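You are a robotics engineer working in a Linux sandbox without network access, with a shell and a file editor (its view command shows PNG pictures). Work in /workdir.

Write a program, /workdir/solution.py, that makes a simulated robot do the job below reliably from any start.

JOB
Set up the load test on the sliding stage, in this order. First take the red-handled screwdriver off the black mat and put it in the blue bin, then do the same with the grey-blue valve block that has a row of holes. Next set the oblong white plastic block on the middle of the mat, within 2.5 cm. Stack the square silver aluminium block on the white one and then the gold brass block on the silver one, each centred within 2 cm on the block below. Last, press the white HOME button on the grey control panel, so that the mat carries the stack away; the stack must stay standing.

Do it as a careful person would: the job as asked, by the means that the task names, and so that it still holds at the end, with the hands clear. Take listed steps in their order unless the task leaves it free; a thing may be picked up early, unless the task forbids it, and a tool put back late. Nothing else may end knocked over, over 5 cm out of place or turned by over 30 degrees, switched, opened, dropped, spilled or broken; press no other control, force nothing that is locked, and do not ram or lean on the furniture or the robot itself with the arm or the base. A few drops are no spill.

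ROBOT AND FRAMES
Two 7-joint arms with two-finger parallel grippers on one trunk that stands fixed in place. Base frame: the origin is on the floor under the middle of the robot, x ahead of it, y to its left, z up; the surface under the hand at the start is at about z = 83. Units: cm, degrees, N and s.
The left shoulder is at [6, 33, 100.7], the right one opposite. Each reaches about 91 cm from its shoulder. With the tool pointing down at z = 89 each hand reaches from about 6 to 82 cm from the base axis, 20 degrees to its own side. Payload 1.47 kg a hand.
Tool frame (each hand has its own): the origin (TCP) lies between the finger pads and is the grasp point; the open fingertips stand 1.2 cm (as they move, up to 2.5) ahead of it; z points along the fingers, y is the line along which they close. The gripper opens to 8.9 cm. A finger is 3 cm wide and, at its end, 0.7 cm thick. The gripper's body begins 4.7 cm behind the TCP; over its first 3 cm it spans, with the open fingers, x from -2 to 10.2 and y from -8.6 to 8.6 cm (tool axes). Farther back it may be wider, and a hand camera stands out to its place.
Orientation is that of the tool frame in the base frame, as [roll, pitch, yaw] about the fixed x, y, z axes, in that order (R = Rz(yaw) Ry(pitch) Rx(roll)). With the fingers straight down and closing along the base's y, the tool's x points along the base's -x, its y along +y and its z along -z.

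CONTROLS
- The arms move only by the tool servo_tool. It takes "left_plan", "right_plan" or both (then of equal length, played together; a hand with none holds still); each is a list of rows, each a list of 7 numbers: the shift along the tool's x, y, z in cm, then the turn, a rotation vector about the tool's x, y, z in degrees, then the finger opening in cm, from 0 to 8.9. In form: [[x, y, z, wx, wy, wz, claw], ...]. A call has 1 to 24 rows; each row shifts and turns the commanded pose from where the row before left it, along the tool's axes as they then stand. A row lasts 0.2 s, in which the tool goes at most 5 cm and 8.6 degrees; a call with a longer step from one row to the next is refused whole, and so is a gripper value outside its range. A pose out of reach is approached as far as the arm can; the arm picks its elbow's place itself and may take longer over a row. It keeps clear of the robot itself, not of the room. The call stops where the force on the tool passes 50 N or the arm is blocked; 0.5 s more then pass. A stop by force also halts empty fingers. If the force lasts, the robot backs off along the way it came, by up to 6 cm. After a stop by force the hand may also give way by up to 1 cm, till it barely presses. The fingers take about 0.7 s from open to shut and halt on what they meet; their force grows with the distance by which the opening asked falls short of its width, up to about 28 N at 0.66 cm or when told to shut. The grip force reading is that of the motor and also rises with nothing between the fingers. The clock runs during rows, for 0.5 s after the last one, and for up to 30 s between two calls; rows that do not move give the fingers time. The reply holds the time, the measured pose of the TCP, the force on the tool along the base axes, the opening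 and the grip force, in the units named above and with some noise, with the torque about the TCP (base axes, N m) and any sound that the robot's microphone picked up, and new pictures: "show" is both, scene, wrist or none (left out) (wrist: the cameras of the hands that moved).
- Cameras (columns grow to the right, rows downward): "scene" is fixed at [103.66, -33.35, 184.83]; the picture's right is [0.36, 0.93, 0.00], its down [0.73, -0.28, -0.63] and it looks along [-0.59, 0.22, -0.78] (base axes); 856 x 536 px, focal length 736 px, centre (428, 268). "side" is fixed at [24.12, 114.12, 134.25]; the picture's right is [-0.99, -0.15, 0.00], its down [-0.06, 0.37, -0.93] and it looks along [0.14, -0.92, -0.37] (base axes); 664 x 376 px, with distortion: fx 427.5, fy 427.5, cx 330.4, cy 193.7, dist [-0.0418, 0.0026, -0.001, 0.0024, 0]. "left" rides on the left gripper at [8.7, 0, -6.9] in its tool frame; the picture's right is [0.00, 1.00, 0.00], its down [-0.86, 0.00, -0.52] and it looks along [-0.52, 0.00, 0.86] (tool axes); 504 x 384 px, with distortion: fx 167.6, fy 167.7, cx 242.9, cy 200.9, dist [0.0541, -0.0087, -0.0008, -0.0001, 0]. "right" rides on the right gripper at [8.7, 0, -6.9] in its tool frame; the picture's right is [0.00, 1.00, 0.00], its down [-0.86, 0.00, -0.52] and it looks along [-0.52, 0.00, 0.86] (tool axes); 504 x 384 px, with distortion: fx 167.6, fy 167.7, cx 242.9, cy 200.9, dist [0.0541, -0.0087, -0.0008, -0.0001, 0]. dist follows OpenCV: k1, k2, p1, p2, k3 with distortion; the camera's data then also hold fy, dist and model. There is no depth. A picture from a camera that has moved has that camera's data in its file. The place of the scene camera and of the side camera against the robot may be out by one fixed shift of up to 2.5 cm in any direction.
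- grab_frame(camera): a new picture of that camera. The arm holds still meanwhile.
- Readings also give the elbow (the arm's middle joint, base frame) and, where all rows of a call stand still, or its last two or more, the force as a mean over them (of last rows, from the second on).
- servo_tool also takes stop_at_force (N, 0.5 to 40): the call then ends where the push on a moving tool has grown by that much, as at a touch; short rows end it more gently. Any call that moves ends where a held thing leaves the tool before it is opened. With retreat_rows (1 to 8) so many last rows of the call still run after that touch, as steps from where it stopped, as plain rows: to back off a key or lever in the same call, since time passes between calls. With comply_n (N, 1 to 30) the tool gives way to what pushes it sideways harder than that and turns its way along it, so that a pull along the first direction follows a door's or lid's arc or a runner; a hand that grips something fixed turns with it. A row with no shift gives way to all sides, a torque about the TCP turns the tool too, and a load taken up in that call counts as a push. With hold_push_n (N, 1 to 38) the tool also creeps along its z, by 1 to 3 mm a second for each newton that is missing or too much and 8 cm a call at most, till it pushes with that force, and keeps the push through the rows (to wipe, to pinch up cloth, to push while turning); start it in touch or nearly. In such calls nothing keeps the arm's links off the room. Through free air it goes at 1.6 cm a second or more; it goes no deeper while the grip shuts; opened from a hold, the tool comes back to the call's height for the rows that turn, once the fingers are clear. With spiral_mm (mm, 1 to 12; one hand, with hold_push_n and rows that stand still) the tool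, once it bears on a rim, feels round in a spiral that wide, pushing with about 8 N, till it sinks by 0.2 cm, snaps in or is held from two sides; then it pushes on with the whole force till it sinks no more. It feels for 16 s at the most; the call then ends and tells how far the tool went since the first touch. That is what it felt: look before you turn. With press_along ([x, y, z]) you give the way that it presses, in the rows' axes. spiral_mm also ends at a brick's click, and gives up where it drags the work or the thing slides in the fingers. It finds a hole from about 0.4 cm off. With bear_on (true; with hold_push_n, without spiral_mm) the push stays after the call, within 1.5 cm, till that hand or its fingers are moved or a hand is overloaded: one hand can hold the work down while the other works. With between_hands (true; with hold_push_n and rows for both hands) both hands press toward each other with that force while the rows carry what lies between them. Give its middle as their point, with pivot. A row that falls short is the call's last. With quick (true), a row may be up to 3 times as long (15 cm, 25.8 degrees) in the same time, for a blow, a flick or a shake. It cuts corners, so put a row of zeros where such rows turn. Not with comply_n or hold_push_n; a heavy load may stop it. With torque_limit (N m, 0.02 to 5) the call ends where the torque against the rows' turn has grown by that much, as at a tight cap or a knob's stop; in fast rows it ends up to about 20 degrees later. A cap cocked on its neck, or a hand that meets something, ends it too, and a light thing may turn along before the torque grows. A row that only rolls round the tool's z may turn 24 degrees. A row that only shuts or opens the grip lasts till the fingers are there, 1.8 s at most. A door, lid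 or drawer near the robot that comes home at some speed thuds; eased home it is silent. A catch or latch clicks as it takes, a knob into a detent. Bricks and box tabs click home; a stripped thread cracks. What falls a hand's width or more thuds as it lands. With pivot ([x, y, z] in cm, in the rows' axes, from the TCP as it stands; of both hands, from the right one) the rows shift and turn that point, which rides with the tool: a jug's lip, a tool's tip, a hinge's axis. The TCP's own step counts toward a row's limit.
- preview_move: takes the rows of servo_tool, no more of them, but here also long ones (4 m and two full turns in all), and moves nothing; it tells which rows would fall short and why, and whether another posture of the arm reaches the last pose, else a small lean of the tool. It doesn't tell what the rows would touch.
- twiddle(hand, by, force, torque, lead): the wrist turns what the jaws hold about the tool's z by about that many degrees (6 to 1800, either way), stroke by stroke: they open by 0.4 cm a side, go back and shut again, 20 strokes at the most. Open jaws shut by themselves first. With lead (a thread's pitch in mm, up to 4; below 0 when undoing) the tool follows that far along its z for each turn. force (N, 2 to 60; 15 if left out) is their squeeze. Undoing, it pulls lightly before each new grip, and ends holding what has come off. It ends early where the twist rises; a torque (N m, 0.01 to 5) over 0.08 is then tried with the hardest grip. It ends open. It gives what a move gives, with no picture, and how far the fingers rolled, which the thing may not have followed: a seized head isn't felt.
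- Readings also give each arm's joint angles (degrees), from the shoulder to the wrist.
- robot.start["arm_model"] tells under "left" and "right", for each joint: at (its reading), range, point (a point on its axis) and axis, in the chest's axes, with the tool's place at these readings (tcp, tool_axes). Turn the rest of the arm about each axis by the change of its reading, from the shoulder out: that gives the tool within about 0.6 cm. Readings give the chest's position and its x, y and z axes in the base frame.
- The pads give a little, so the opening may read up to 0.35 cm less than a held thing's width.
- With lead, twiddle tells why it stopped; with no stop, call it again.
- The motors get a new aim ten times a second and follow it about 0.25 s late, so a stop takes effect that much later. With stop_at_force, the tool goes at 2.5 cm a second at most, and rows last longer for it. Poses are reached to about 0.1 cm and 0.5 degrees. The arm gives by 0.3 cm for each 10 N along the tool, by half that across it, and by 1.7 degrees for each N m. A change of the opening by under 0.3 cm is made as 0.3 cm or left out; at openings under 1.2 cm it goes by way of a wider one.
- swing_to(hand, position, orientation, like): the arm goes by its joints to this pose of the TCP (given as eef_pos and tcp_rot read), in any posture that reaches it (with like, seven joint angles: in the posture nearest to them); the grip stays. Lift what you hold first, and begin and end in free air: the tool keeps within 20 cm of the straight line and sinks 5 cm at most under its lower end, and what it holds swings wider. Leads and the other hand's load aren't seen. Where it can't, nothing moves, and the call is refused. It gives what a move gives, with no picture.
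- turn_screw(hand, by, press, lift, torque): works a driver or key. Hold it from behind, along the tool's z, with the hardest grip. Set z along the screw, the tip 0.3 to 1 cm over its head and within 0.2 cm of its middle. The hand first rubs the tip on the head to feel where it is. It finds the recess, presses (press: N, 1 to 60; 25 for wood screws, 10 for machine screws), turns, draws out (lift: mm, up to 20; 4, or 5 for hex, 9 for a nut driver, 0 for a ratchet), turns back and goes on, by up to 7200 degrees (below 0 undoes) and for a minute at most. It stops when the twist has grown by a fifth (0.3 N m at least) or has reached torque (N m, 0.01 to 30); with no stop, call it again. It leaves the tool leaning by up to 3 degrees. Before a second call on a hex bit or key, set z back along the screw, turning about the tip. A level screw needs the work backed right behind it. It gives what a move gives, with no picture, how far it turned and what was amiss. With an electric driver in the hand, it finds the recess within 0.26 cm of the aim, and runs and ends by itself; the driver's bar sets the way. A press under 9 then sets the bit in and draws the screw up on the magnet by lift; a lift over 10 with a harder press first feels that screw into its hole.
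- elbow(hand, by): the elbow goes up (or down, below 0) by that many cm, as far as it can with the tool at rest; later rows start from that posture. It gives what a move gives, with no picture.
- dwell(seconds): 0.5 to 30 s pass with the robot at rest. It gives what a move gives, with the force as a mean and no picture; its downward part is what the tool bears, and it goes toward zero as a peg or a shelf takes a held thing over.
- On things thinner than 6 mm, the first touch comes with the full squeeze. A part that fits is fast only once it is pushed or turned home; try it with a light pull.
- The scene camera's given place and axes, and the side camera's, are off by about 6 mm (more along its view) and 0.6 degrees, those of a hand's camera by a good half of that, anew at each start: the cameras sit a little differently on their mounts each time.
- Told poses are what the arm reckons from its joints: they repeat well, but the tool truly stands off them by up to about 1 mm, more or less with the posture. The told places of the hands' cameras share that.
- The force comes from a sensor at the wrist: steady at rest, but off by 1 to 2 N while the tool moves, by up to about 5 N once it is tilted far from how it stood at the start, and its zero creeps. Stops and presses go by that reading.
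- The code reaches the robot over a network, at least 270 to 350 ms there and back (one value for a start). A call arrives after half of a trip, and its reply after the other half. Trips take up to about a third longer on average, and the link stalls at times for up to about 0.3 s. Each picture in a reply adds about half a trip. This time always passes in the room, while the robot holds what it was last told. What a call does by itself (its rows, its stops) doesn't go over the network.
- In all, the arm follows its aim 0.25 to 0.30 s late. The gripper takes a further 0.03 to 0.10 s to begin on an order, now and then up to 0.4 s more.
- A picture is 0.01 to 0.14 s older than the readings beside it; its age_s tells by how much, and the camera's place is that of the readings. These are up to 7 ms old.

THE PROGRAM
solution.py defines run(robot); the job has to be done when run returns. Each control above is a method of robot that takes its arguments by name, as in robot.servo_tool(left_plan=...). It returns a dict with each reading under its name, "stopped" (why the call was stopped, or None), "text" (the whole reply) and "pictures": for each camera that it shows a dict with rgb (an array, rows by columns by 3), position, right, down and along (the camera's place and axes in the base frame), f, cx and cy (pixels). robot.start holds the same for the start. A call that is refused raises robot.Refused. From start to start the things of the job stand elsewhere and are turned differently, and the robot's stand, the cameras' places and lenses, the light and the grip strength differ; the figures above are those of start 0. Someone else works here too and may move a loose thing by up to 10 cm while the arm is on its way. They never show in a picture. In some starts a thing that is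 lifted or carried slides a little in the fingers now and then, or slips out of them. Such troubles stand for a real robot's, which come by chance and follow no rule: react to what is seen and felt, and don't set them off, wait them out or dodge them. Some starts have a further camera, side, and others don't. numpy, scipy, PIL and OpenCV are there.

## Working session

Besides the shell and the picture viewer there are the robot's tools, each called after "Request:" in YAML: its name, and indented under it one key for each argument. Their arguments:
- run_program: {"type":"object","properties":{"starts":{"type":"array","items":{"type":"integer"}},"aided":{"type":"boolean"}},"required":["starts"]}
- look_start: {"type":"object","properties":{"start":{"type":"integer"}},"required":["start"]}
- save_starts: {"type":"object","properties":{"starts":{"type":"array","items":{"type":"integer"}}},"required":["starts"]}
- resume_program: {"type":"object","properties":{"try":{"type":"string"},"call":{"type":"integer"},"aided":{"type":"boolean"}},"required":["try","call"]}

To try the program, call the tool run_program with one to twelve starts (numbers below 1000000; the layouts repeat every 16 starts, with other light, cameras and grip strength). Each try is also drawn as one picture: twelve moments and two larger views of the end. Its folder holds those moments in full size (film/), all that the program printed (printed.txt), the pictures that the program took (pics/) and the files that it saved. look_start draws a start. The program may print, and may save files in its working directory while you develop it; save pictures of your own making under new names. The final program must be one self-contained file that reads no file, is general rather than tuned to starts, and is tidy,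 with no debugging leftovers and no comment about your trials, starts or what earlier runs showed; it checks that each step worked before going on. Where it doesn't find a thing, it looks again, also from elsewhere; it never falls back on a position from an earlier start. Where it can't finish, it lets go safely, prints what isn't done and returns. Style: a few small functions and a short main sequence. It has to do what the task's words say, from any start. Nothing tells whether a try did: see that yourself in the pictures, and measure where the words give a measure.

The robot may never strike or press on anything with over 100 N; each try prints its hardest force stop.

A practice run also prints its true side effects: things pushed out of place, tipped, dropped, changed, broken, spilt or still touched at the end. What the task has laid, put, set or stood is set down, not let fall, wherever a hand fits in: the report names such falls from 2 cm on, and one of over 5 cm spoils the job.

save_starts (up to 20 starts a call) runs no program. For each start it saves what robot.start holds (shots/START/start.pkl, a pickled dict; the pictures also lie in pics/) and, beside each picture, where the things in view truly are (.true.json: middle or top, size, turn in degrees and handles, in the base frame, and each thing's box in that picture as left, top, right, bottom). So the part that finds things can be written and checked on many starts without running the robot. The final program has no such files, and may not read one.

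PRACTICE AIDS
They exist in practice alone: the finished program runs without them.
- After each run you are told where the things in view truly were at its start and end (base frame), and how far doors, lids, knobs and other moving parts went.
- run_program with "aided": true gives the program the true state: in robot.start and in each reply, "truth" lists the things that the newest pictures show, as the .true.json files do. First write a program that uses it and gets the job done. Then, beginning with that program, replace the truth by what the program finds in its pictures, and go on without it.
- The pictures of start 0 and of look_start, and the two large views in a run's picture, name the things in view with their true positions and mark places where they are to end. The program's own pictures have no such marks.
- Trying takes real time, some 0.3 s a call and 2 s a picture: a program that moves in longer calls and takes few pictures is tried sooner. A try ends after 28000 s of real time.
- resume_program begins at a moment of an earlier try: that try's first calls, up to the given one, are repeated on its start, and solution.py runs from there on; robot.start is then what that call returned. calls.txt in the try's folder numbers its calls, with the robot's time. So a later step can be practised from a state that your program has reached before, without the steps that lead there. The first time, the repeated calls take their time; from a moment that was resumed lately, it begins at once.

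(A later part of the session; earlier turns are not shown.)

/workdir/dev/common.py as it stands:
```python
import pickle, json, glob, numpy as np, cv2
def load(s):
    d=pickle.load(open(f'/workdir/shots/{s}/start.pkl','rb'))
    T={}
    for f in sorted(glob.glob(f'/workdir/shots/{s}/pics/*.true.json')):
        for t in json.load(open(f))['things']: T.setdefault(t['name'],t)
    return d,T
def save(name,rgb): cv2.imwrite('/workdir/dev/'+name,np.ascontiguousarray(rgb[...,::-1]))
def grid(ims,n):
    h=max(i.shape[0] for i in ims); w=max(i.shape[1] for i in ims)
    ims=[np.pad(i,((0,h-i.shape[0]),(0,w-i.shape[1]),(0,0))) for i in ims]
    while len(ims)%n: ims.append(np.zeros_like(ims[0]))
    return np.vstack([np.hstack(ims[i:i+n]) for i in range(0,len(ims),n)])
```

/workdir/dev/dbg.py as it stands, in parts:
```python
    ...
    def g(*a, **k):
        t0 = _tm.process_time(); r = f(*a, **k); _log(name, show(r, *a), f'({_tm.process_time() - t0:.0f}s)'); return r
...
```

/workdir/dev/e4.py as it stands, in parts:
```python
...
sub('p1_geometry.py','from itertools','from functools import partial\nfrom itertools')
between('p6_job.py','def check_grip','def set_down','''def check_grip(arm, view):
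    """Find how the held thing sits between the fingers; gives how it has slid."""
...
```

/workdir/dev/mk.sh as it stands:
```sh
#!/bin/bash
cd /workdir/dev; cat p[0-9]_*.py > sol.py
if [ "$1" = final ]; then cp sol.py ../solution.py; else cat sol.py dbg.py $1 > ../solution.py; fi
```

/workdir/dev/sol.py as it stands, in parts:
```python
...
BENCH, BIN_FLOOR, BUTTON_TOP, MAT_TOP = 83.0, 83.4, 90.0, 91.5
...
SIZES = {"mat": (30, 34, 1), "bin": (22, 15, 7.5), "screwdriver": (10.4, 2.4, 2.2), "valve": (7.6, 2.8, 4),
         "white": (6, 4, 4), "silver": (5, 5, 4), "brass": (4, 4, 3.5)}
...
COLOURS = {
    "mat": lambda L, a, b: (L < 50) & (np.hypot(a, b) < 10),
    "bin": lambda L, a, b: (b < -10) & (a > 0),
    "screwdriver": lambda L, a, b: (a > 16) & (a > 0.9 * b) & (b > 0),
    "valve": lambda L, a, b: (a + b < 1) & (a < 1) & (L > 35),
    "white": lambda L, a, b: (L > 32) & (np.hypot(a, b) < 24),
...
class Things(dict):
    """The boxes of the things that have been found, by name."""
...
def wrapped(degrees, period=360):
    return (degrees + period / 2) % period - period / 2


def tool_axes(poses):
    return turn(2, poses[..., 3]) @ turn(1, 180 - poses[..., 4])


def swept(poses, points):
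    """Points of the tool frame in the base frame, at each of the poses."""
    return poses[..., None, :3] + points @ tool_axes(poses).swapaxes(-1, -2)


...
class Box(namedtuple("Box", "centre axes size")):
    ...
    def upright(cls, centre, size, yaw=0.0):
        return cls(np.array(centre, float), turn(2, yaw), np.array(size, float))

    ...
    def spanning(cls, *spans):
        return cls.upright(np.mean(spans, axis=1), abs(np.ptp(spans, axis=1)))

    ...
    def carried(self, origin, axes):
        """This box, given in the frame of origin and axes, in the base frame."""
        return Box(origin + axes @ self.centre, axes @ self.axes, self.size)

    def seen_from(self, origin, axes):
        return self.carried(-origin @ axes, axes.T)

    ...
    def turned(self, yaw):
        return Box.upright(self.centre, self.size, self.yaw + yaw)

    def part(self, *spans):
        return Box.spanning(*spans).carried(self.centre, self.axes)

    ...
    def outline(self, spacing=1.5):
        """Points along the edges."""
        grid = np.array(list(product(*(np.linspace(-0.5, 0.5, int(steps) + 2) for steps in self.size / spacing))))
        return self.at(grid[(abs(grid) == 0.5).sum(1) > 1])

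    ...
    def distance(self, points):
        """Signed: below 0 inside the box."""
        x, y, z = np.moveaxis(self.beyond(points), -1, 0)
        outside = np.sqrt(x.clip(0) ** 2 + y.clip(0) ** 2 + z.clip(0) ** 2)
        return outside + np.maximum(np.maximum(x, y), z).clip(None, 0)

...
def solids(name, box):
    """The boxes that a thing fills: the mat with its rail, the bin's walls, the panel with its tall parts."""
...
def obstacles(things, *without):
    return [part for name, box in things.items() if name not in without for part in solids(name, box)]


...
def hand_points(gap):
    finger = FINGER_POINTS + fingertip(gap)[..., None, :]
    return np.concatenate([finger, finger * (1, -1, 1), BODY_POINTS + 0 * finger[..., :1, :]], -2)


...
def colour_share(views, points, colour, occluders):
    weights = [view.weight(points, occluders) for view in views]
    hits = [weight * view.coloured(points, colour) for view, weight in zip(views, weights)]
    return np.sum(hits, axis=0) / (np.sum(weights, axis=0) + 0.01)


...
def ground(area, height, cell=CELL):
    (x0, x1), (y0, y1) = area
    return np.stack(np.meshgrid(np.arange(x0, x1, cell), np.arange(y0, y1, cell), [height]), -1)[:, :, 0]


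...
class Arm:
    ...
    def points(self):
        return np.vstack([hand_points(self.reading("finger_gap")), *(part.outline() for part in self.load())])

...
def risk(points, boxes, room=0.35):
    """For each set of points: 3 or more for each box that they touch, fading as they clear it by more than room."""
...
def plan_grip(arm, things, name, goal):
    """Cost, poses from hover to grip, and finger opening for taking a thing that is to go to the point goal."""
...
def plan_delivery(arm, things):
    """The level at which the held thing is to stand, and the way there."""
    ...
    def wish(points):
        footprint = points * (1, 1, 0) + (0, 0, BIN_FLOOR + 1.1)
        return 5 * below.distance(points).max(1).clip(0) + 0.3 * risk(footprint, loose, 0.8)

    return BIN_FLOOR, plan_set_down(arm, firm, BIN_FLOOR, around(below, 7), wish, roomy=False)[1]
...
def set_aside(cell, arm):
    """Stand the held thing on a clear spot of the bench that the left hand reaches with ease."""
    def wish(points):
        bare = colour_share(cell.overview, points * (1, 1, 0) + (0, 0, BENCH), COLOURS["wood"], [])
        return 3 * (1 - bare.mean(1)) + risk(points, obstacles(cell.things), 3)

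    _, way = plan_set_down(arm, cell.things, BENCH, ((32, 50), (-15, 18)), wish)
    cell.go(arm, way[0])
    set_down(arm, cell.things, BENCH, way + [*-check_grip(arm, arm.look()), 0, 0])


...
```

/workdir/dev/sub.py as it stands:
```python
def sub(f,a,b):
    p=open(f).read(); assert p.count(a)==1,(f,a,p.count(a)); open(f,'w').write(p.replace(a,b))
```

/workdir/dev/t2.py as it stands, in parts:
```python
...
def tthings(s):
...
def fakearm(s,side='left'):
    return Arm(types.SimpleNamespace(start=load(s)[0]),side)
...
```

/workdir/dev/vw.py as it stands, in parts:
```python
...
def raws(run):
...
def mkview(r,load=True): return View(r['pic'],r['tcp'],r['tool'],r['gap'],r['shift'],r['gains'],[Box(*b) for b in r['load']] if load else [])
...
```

View /workdir/runs/022_start725/film.png

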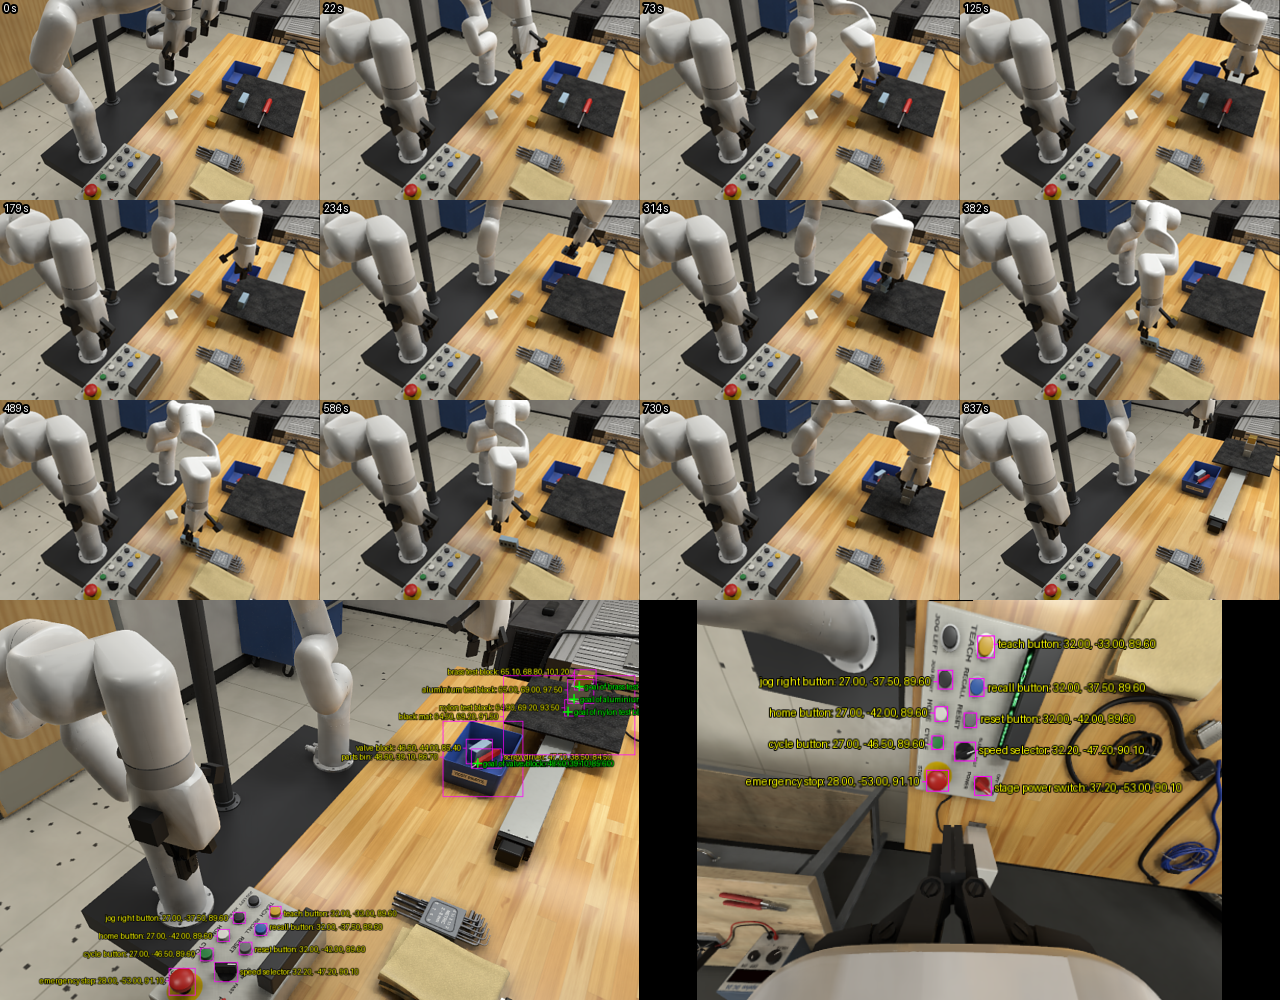

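```bash
cd /workdir/dev; cat > pv.py <<'EOF'
import sys,glob,cv2,numpy as np
from common import grid,save
run=sys.argv[1]; a,b=map(int,sys.argv[2:4]); step=int(sys.argv[4]) if len(sys.argv)>4 else 1
fs=[f for f in sorted(glob.glob(f'/workdir/runs/{run}/pics/*_left.png')) if a<=int(f.split('/')[-1][:3])<=b][::step]
ims=[]
for f in fs:
    im=cv2.imread(f)[...,::-1].copy(); im=cv2.resize(im,None,fx=.75,fy=.75,interpolation=cv2.INTER_AREA); cv2.putText(im,f.split('/')[-1][:3],(5,20),0,.7,(255,255,0),2); ims.append(im)
save('z.png',grid(ims,4)); print(len(ims))
EOF
ls ../runs/022_start725/pics | grep left.png | tr '\n' ' '; python3 pv.py 022_start725 50 130
```

```text
000_left.png 014_left.png 017_left.png 019_left.png 022_left.png 024_left.png 028_left.png 032_left.png 035_left.png 038_left.png 041_left.png 048_left.png 055_left.png 058_left.png 060_left.png 067_left.png 073_left.png 075_left.png 078_left.png 081_left.png 087_left.png 090_left.png 097_left.png 103_left.png 105_left.png 107_left.png 110_left.png 116_left.png 119_left.png 126_left.png 131_left.png 134_left.png 136_left.png 138_left.png 147_left.png 150_left.png 157_left.png 162_left.png 164_left.png 167_left.png 169_left.png 175_left.png 178_left.png 185_left.png 191_left.png 193_left.png 196_left.png 198_left.png 203_left.png 209_left.png 212_left.png 214_left.png 219_left.png 226_left.png 228_left.png 230_left.png 236_left.png 242_left.png 244_left.png 254_left.png 257_left.png 259_left.png 261_left.png 18
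```

View /workdir/dev/z.png

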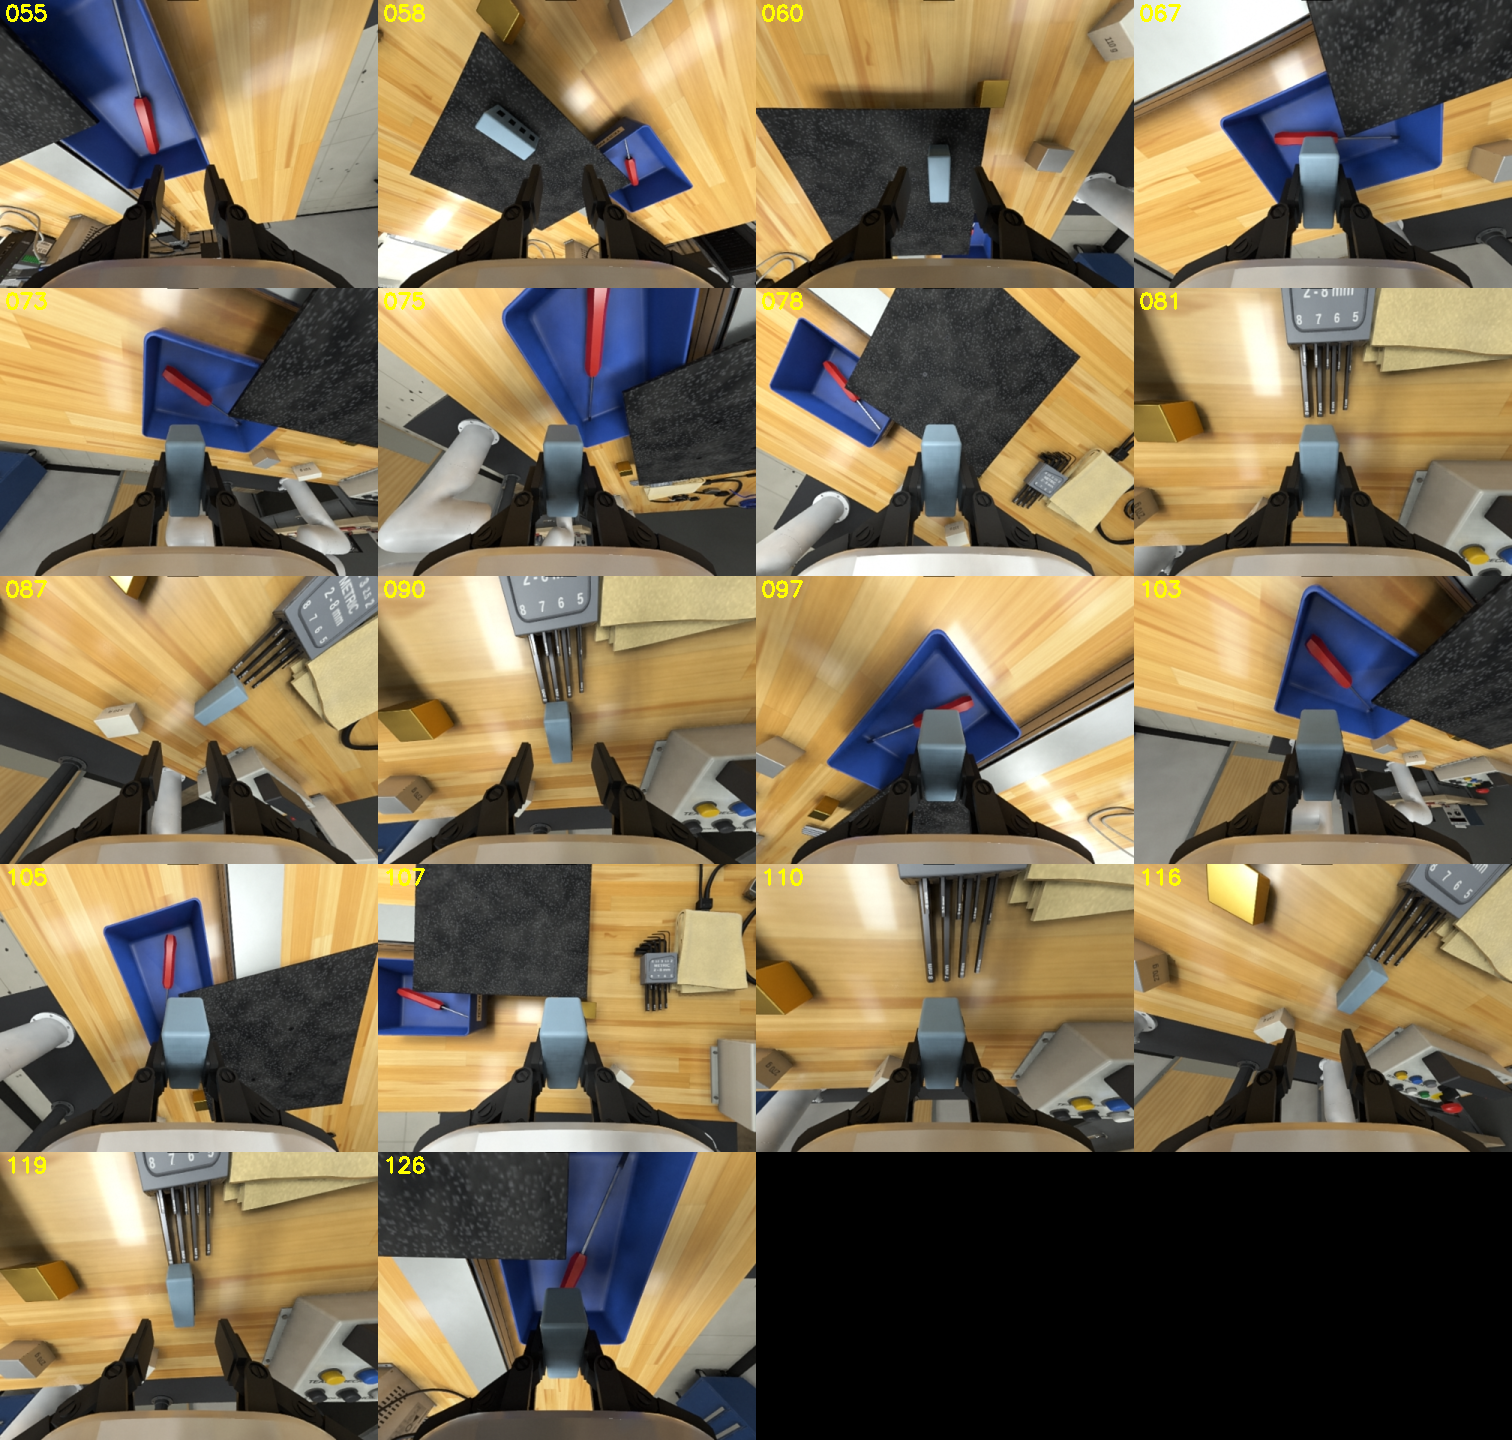

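```bash
cd /workdir/dev; cat t1.py | head -30; cat > t16.py <<'EOF'
from t2 import *
import sol
def case(s,sd,yaw,reps=4):
    th=tthings(s); arm=fakearm(s); b=th['bin']
    box=Box.upright([*sd,84.5],SIZES['screwdriver'],yaw); th['screwdriver']=box._replace(centre=box.centre-4.8*box.axes[:,0]); valve=th['valve']
    for _ in range(reps):
        th['valve']=valve; arm.holding=None
        c,way,op=plan_grip(arm,th,'valve',np.r_[b.centre[:2],96]); g=way[1]; th.pop('valve')
        arm.holding='valve'; arm.held=valve.turned(wrapped(g[3]-valve.yaw,90)).seen_from(g[:3],tool_axes(g)); arm.reply=dict(arm.reply,left_finger_gap=2.8)
        t0=time.process_time(); f=plan_set_down; K=[]; sol.plan_set_down=lambda *a,**k:(K.append(f(*a,**k)),K[-1])[1]; plan_delivery(arm,th); c2,way=K[0]; sol.plan_set_down=f
        v=arm.held.carried(way[-1,:3],tool_axes(way[-1])); pts=v.outline(.4)*(1,1,0)+(0,0,84.5)
        print(s,f'grip {c:.2f}',g[:3]-valve.centre,g[4].round(),f'put {c2:.2f}',v.centre,round(v.yaw),'tilt',(way[1]-way[-1])[4].round(),'handle/shaft gap',[round(p.distance(pts).min(),1) for p in solids('screwdriver',th['screwdriver'])],f'{time.process_time()-t0:.0f}s',flush=True)
if __name__=='__main__':
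    case(5,(47.7,38.5),-109,6)
EOF
python3 t16.py
```

```text
import pickle,os,time,sys
from common import *
from sol import *
np.set_printoptions(precision=2,suppress=True,linewidth=170)
NAMES={'mat':'black mat','bin':'parts bin','screwdriver':'screwdriver','valve':'valve block','white':'nylon test block','silver':'aluminium test block','brass':'brass test block'}
def toolR(rot): return Rotation.from_euler('xyz',rot,degrees=True).as_matrix()
def tbox(n,T):
    t=T[NAMES[n]]
    if n=='mat': return Box.upright(np.array(t['top'])-[0,0,.5],SIZES[n],t['yaw'])
    b=Box.upright(t['centre'],SIZES[n],t['yaw']+(90 if n=='bin' else 0))
    if n=='screwdriver': b=b._replace(centre=b.centre-4.8*b.axes[:,0])
    return b
def mkviews(raw):
    out=[]
    for h in('left','right'):
        R=[r for r in raw if r['hand']==h]
        if not R: continue
        mk=lambda sh:[View(r['pic'],np.array(r['pos']),toolR(r['rot']),r['gap'],sh) for r in R]
        out+=mk(camera_shift(mk(np.zeros(3))))
    return out
def err(n,b,t):
    p=90 if n in('silver','brass') else 180
    return np.r_[(b.centre-t.centre)[:2],(b.yaw-t.yaw+p/2)%p-p/2]
if __name__=='__main__':
  for s in [2,3,5,7]:
    T=load(s)[1]; raw=pickle.load(open(f'/workdir/runs/005_start{s}/views.pkl','rb'))[:9]
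    V=mkviews(raw); mat=tbox('mat',T)
    t0=time.time(); q,b=find_panel(V,((15,55),(-60,-15))); print(s,'panel',q,b.centre-T['home button']['centre'],b.yaw,time.time()-t0)
    for n in NAMES:
        t0=time.time()
5 grip 0.08 [-0.   -0.1   1.75] -0.0 put 1.12 [46.82 43.97 85.9 ] -109 tilt 0.0 handle/shaft gap [np.float64(0.0), np.float64(1.7)] 18s
5 grip 0.09 [0.   0.05 1.84] -2.0 put 1.08 [46.77 43.94 85.69] -108 tilt 0.0 handle/shaft gap [np.float64(0.0), np.float64(1.7)] 19s
5 grip 0.09 [0.   0.12 1.83] -2.0 put 1.05 [46.79 43.96 86.02] -109 tilt 0.0 handle/shaft gap [np.float64(0.0), np.float64(1.7)] 18s
5 grip 0.09 [-0.   -0.04  1.72] -2.0 put 1.16 [46.8  43.97 86.58] -109 tilt 0.0 handle/shaft gap [np.float64(0.0), np.float64(1.7)] 20s
5 grip 0.08 [-0.   -0.08  1.72] 0.0 put 1.13 [46.86 44.09 85.95] -109 tilt 0.0 handle/shaft gap [np.float64(0.0), np.float64(1.9)] 20s
5 grip 0.09 [0.   0.06 1.75] -1.0 put 1.12 [46.81 43.92 86.46] -109 tilt 0.0 handle/shaft gap [np.float64(0.0), np.float64(1.7)] 20s
```

```bash
cd /workdir; grep -c "did not come to rest" runs/*/printed.txt | grep -v ":0"; grep -h "Looking again" runs/01[3-9]*/printed.txt runs/02*/printed.txt | sort | uniq -c | sort -rn; cd dev; python3 pv.py 022_start718 30 110; cat ../runs/022_start718/printed.txt
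```

```text
runs/006_start1/printed.txt:1
runs/009_start12/printed.txt:30
runs/009_start3/printed.txt:1
runs/009_start5/printed.txt:29
runs/011_start8/printed.txt:11
runs/011_start9/printed.txt:1
runs/016_start313/printed.txt:7
runs/018_start498/printed.txt:28
runs/022_start725/printed.txt:4
     32 Looking again: the screwdriver did not come to rest where it should
     11 Looking again: the silver slipped out of the fingers
      8 Looking again: the brass slipped out of the fingers
      7 Looking again: the fingers did not close on the screwdriver
      6 Looking again: the white slipped out of the fingers
      5 Looking again: the valve did not come to rest where it should
      4 Looking again: the screwdriver slipped out of the fingers
      3 Looking again: the valve slipped out of the fingers
      2 Looking again: the white did not come to rest where it should
      2 Looking again: the hand met something
      2 Looking again: the fingers did not close on the valve
      1 Looking again: the white is not where it was
      1 Looking again: the screwdriver was not seen
      1 Looking again: the fingers did not close on the white
      1 Looking again: the fingers did not close on the brass
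      1 Looking again: a pose was out of reach
20
Looking again: the hand met something
```

View /workdir/dev/z.png

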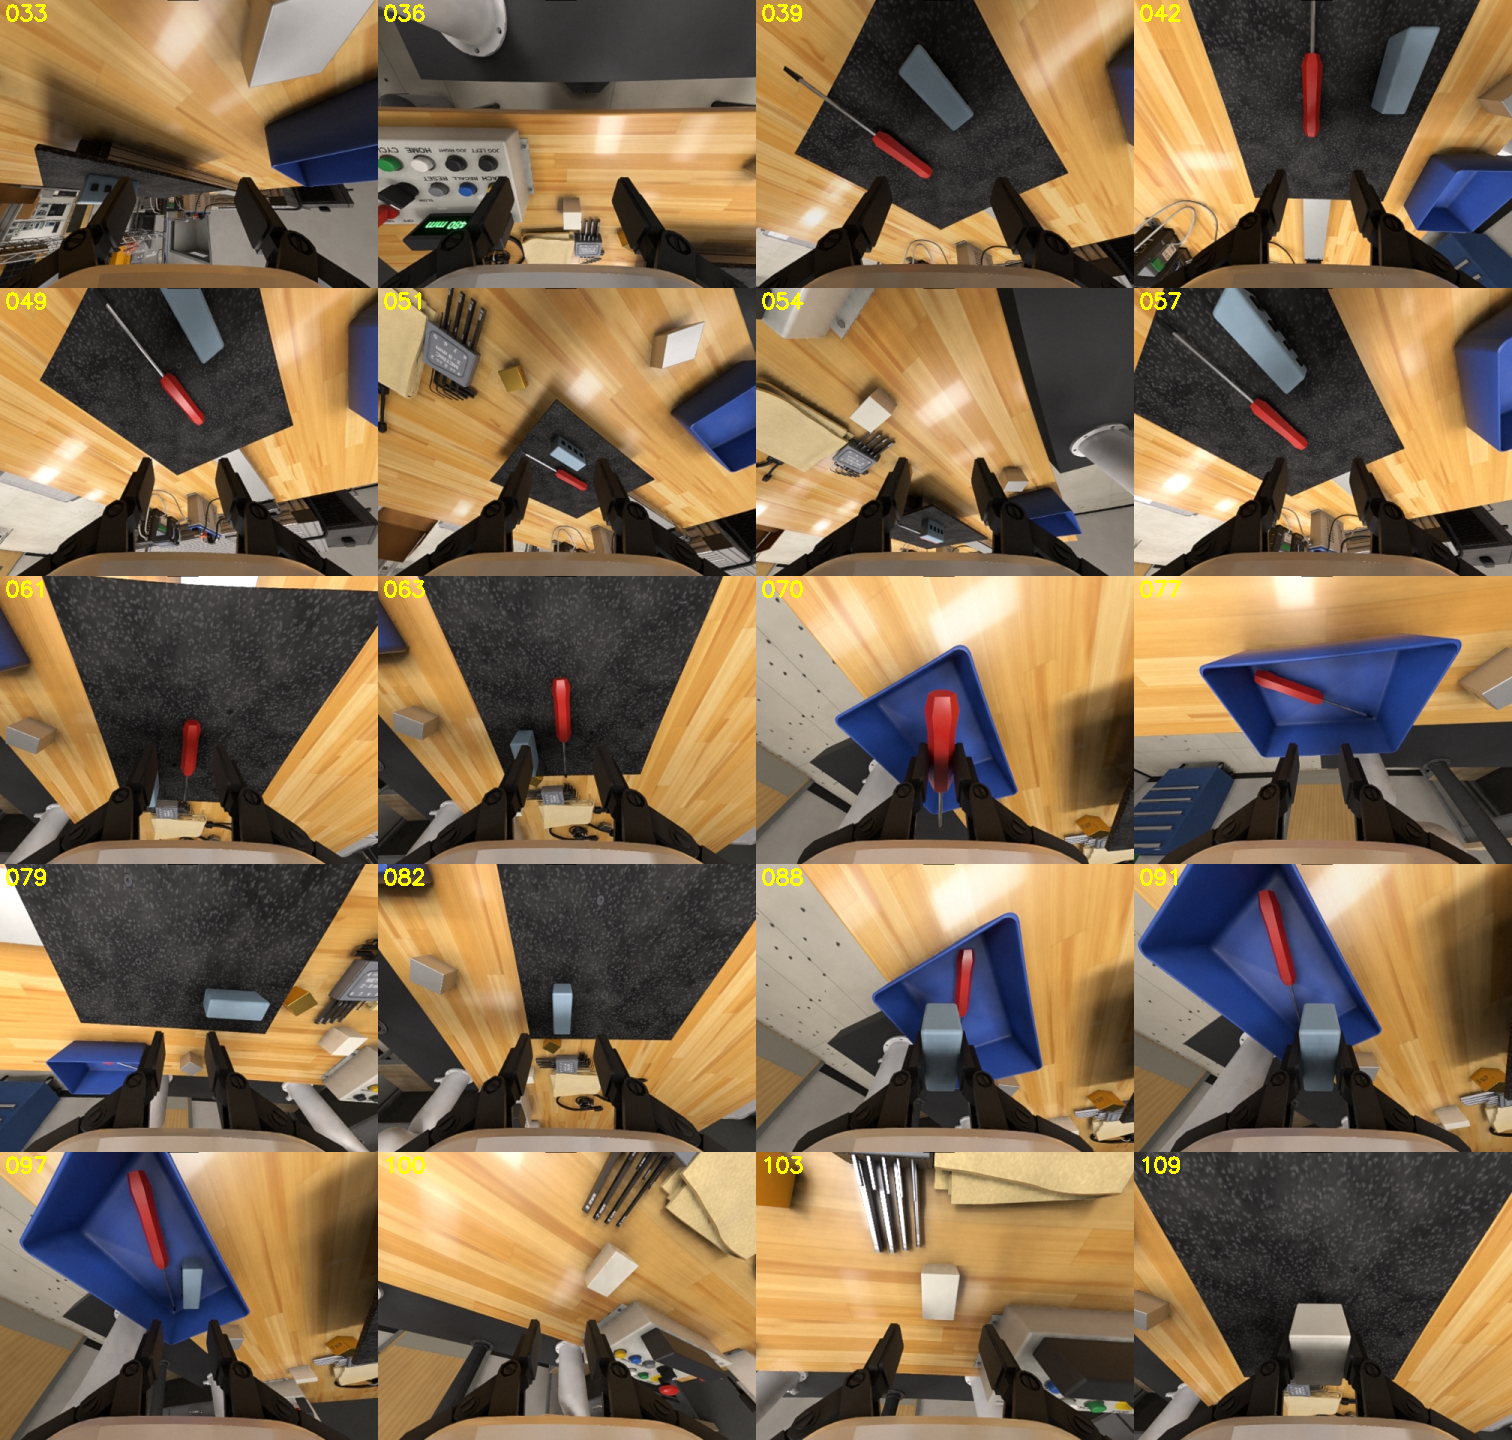

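```bash
cd /workdir/dev; mkdir -p bak022 && cp p[0-9]_*.py bak022/ && cp ../solution.py final_v2.py && python3 - <<'EOF'
from sub import sub
sub('p6_job.py','''        return 5 * below.distance(points).max(1).clip(0) + 0.3 * risk(footprint, loose, 0.8)
''','''        atop = sum(part.distance(footprint).min(1).clip(None, 0) ** 2 for part in loose)
        return 5 * below.distance(points).max(1).clip(0) + 0.3 * risk(footprint, loose, 0.8) + 2 * atop
''')
sub('p6_job.py','''        bare = colour_share(cell.overview, points * (1, 1, 0) + (0, 0, BENCH), COLOURS["wood"], [])
        return 3 * (1 - bare.mean(1)) + risk(points, obstacles(cell.things), 3)
''','''        patch = points.mean(1, keepdims=True) * (1, 1, 0) + ground(((-8, 8), (-8, 8)), BENCH, 0.7).reshape(-1, 3)
        bare = colour_share(cell.overview, patch, COLOURS["wood"], [])
        return 6 * (1 - bare.mean(1)) + risk(points, obstacles(cell.things), 3)
''')
EOF
cp sol.py sol_old.py; ./mk.sh; cat > t17.py <<'EOF'
from vw import *
import t2, types, sol, sol_old
KEYS=lambda m: Box.spanning((m[0]-15,m[0]+2),(m[1]-41,m[1]-31),(83,86))
for run in sys.argv[1:]:
    R=raws(run); A=[mkview(r) for r in R[:8]]; s=int(run.split('start')[1])%16; th=t2.tthings(s); th.pop('screwdriver'); v=th.pop('valve'); out=[]
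    for M in (sol_old,sol):
        arm=t2.fakearm(s); g=np.r_[v.centre+(0,0,1.8),v.yaw,0]; arm.holding='valve'; arm.held=v.seen_from(g[:3],tool_axes(g)); arm.reply=dict(arm.reply,left_finger_gap=2.8)
        class Stop(Exception): pass
        def go(arm,p): raise Stop(p)
        t0=time.process_time() if 0 else 0
        try: M.set_aside(types.SimpleNamespace(things=Things(th),overview=A,go=go),arm)
        except Stop as e: p=e.args[0]
        b=arm.held.carried(p[:3]-(0,0,4.3),tool_axes(p)); o=b.outline()
        out.append(f"{b.centre[:2].round()} keys {KEYS(th['mat'].centre).distance(o).min():.1f} things {min(x.distance(o).min() for x in obstacles(th)):.1f}")
    print(s,*out,sep='  |  ',flush=True)
EOF
time python3 t17.py 019_start592 018_start497 018_start498 018_start499 018_start500 019_start597 018_start502 019_start599 019_start600 019_start601 018_start506 018_start507 019_start604 018_start509 018_start510 018_start511
```

```text
0  |  [ 32. -13.] keys 13.5 things 10.0  |  [ 32. -15.] keys 13.7 things 11.2
1  |  [ 32. -11.] keys 18.7 things 9.8  |  [ 35. -14.] keys 16.0 things 7.5
2  |  [32.  2.] keys 19.8 things 8.9  |  [ 34. -15.] keys 16.2 things 6.6
3  |  [32.  8.] keys 17.9 things 11.6  |  [32.  4.] keys 16.1 things 7.8
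4  |  [ 48. -14.] keys -1.3 things 8.7  |  [ 38. -15.] keys 7.7 things 6.2
5  |  [ 44. -14.] keys 2.0 things 9.4  |  [ 40. -15.] keys 5.5 things 8.3
6  |  [33. 18.] keys 25.4 things 5.6  |  [41. 18.] keys 20.3 things 8.0
7  |  [32.  8.] keys 17.9 things 11.4  |  [32.  4.] keys 15.7 things 7.7
8  |  [ 49. -14.] keys -1.3 things 6.3  |  [32. -4.] keys 13.4 things 7.4
9  |  [32.  8.] keys 19.8 things 10.7  |  [35.  5.] keys 16.7 things 8.0
10  |  [ 32. -13.] keys 18.4 things 10.8  |  [ 34. -15.] keys 16.3 things 11.1
11  |  [32. -9.] keys 18.6 things 10.3  |  [ 35. -14.] keys 15.9 things 6.8
12  |  [33.  3.] keys 23.5 things 7.2  |  [34.  3.] keys 19.9 things 8.6
13  |  [ 50. -14.] keys -0.1 things 7.9  |  [ 48. -15.] keys 1.7 things 6.0
14  |  [32.  3.] keys 15.3 things 12.9  |  [32.  3.] keys 14.9 things 13.6
15  |  [ 32. -12.] keys 13.7 things 8.3  |  [ 32. -15.] keys 13.7 things 6.2
real	3m2.443s
user	3m4.710s
sys	0m3.389s
```

```bash
cd /workdir/dev; python3 - <<'EOF'
from sub import sub
sub('p6_job.py','((32, 50), (-15, 18))','((32, 44), (-15, 18))')
EOF
./mk.sh; cat > t18.py <<'EOF'
from t2 import *
import sol, sol_old
def case(s,sd,yaw,reps=2):
    th=Things(tthings(s)); arm=fakearm(s); b=th['bin']
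    box=Box.upright([*sd,84.5],SIZES['screwdriver'],yaw); th['screwdriver']=box._replace(centre=box.centre-4.8*box.axes[:,0]); valve=th['valve']
    c,way,op=plan_grip(arm,th,'valve',np.r_[b.centre[:2],96]); g=way[1]; th.pop('valve')
    arm.holding='valve'; arm.held=valve.turned(wrapped(g[3]-valve.yaw,90)).seen_from(g[:3],tool_axes(g)); arm.reply=dict(arm.reply,left_finger_gap=2.8); out=[]
    for M in (sol_old,sol):
        f=M.plan_set_down; K=[]; M.plan_set_down=lambda *a,**k:(K.append(f(*a,**k)),K[-1])[1]; M.plan_delivery(arm,th); c2,way=K[0]; M.plan_set_down=f
        v=arm.held.carried(way[-1,:3],tool_axes(way[-1])); pts=v.outline(.4)*(1,1,0)+(0,0,84.5)
        P=swept(way[1:],np.vstack([hand_points(np.array(4.)),arm.held.outline()])); wall=min(o.distance(P).min() for o in obstacles(th,'screwdriver'))
        h,sh=[p.distance(pts).min() for p in solids('screwdriver',th['screwdriver'])]
        out.append(f'{c2:.2f} {v.centre.round(1)} handle {h:.1f} shaft {sh:.1f} wall {wall:.1f}')
    print(s,yaw,*out,sep=' | ',flush=True)
CASES=[(5,(47.7,38.5),-109),(5,(48.3,38.5),-109),(5,(48,38.2),-66),(5,(48.5,39),-112),(9,(50.6,39.8),53),(9,(50,39.5),48),(8,(45.9,27.3),-45),(8,(45,27.8),-50),(7,(43.3,43.6),32),(7,(43,42),30),(12,(52.7,43.8),-21),(12,(51.9,41.7),-74),(2,(49.5,51.8),-117),(10,(35.2,33),-90),(3,(34,49.9),-57),(15,(30.7,43.2),-96)]
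for c in CASES[int(sys.argv[1])::2]: case(*c)
EOF
(OMP_NUM_THREADS=1 python3 t18.py 0 > a.txt 2>&1 &  OMP_NUM_THREADS=1 python3 t18.py 1 > b.txt 2>&1; wait); sort -n a.txt b.txt
```

```text
2 | -117 | 0.58 [45.  51.4 86.1] handle 1.4 shaft 1.9 wall 0.8 | 0.58 [44.9 51.4 86.1] handle 1.4 shaft 2.0 wall 0.8
3 | -57 | 0.67 [38.3 49.8 86. ] handle 1.2 shaft 1.5 wall 0.8 | 0.67 [38.4 49.6 86. ] handle 1.1 shaft 1.7 wall 0.8
5 | -109 | 0.85 [47.1 43.8 86. ] handle 0.2 shaft 1.7 wall 0.7 | 0.84 [47.1 43.7 86. ] handle 0.2 shaft 1.6 wall 0.6
5 | -109 | 1.17 [46.9 44.1 86.6] handle 0.0 shaft 1.8 wall 0.5 | 1.13 [46.8 44.  85.8] handle 0.0 shaft 1.8 wall 0.4
5 | -112 | 0.75 [47.1 43.7 86. ] handle 0.5 shaft 1.4 wall 0.8 | 0.75 [47.  43.7 85.9] handle 0.5 shaft 1.5 wall 0.7
5 | -66 | 0.64 [49.9 43.6 86. ] handle 1.3 shaft 2.3 wall 0.8 | 0.63 [50.  43.6 86. ] handle 1.4 shaft 2.4 wall 0.8
7 | 30 | 1.05 [38.3 42.5 85.9] handle 0.1 shaft 1.1 wall 0.5 | 1.08 [38.3 42.4 86.2] handle 0.0 shaft 1.1 wall 0.7
7 | 32 | 0.83 [43.6 40.  86.1] handle 0.6 shaft 1.6 wall 0.7 | 0.85 [43.3 39.9 86. ] handle 0.5 shaft 1.4 wall 0.7
8 | -45 | 0.74 [40.2 27.8 86.2] handle 1.1 shaft 2.2 wall 0.8 | 0.74 [40.1 27.9 86.2] handle 1.1 shaft 2.2 wall 0.8
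8 | -50 | 0.72 [40.1 27.7 86.2] handle 0.9 shaft 2.4 wall 0.9 | 0.72 [40.1 27.7 86.2] handle 1.0 shaft 2.4 wall 0.8
9 | 48 | 0.86 [49.2 44.3 86. ] handle 2.1 shaft 0.7 wall 0.9 | 0.86 [49.2 44.4 86.1] handle 2.1 shaft 0.8 wall 0.9
9 | 53 | 0.90 [49.2 44.4 86. ] handle 2.1 shaft 0.5 wall 0.9 | 0.89 [49.1 44.3 86.2] handle 2.0 shaft 0.6 wall 0.9
10 | -90 | 0.64 [38.9 30.5 86.2] handle 1.3 shaft 1.5 wall 0.7 | 0.63 [38.8 30.5 86.1] handle 1.2 shaft 1.5 wall 0.7
12 | -21 | 0.77 [50.2 41.  85.9] handle 0.9 shaft 1.8 wall 0.6 | 0.77 [50.3 40.9 85.9] handle 0.9 shaft 1.8 wall 0.6
12 | -74 | 0.56 [47.1 44.5 86.1] handle 1.2 shaft 2.2 wall 0.8 | 0.56 [47.1 44.6 86.2] handle 1.2 shaft 2.2 wall 0.9
15 | -96 | 0.69 [33.9 40.6 86.2] handle 1.0 shaft 1.5 wall 1.0 | 0.69 [33.9 40.8 86.1] handle 0.9 shaft 1.6 wall 0.9
```

```bash
cd /workdir/dev && ./mk.sh final && awk 'length>120' ../solution.py | wc -l && diff final_v2.py ../solution.py
```

```text
0
940c940,941
<         return 5 * below.distance(points).max(1).clip(0) + 0.3 * risk(footprint, loose, 0.8)
---
>         atop = sum(part.distance(footprint).min(1).clip(None, 0) ** 2 for part in loose)
>         return 5 * below.distance(points).max(1).clip(0) + 0.3 * risk(footprint, loose, 0.8) + 2 * atop
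964,965c965,967
<         bare = colour_share(cell.overview, points * (1, 1, 0) + (0, 0, BENCH), COLOURS["wood"], [])
<         return 3 * (1 - bare.mean(1)) + risk(points, obstacles(cell.things), 3)
---
>         patch = points.mean(1, keepdims=True) * (1, 1, 0) + ground(((-8, 8), (-8, 8)), BENCH, 0.7).reshape(-1, 3)
>         bare = colour_share(cell.overview, patch, COLOURS["wood"], [])
>         return 6 * (1 - bare.mean(1)) + risk(points, obstacles(cell.things), 3)
967c969
<     _, way = plan_set_down(arm, cell.things, BENCH, ((32, 50), (-15, 18)), wish)
---
>     _, way = plan_set_down(arm, cell.things, BENCH, ((32, 44), (-15, 18)), wish)
```

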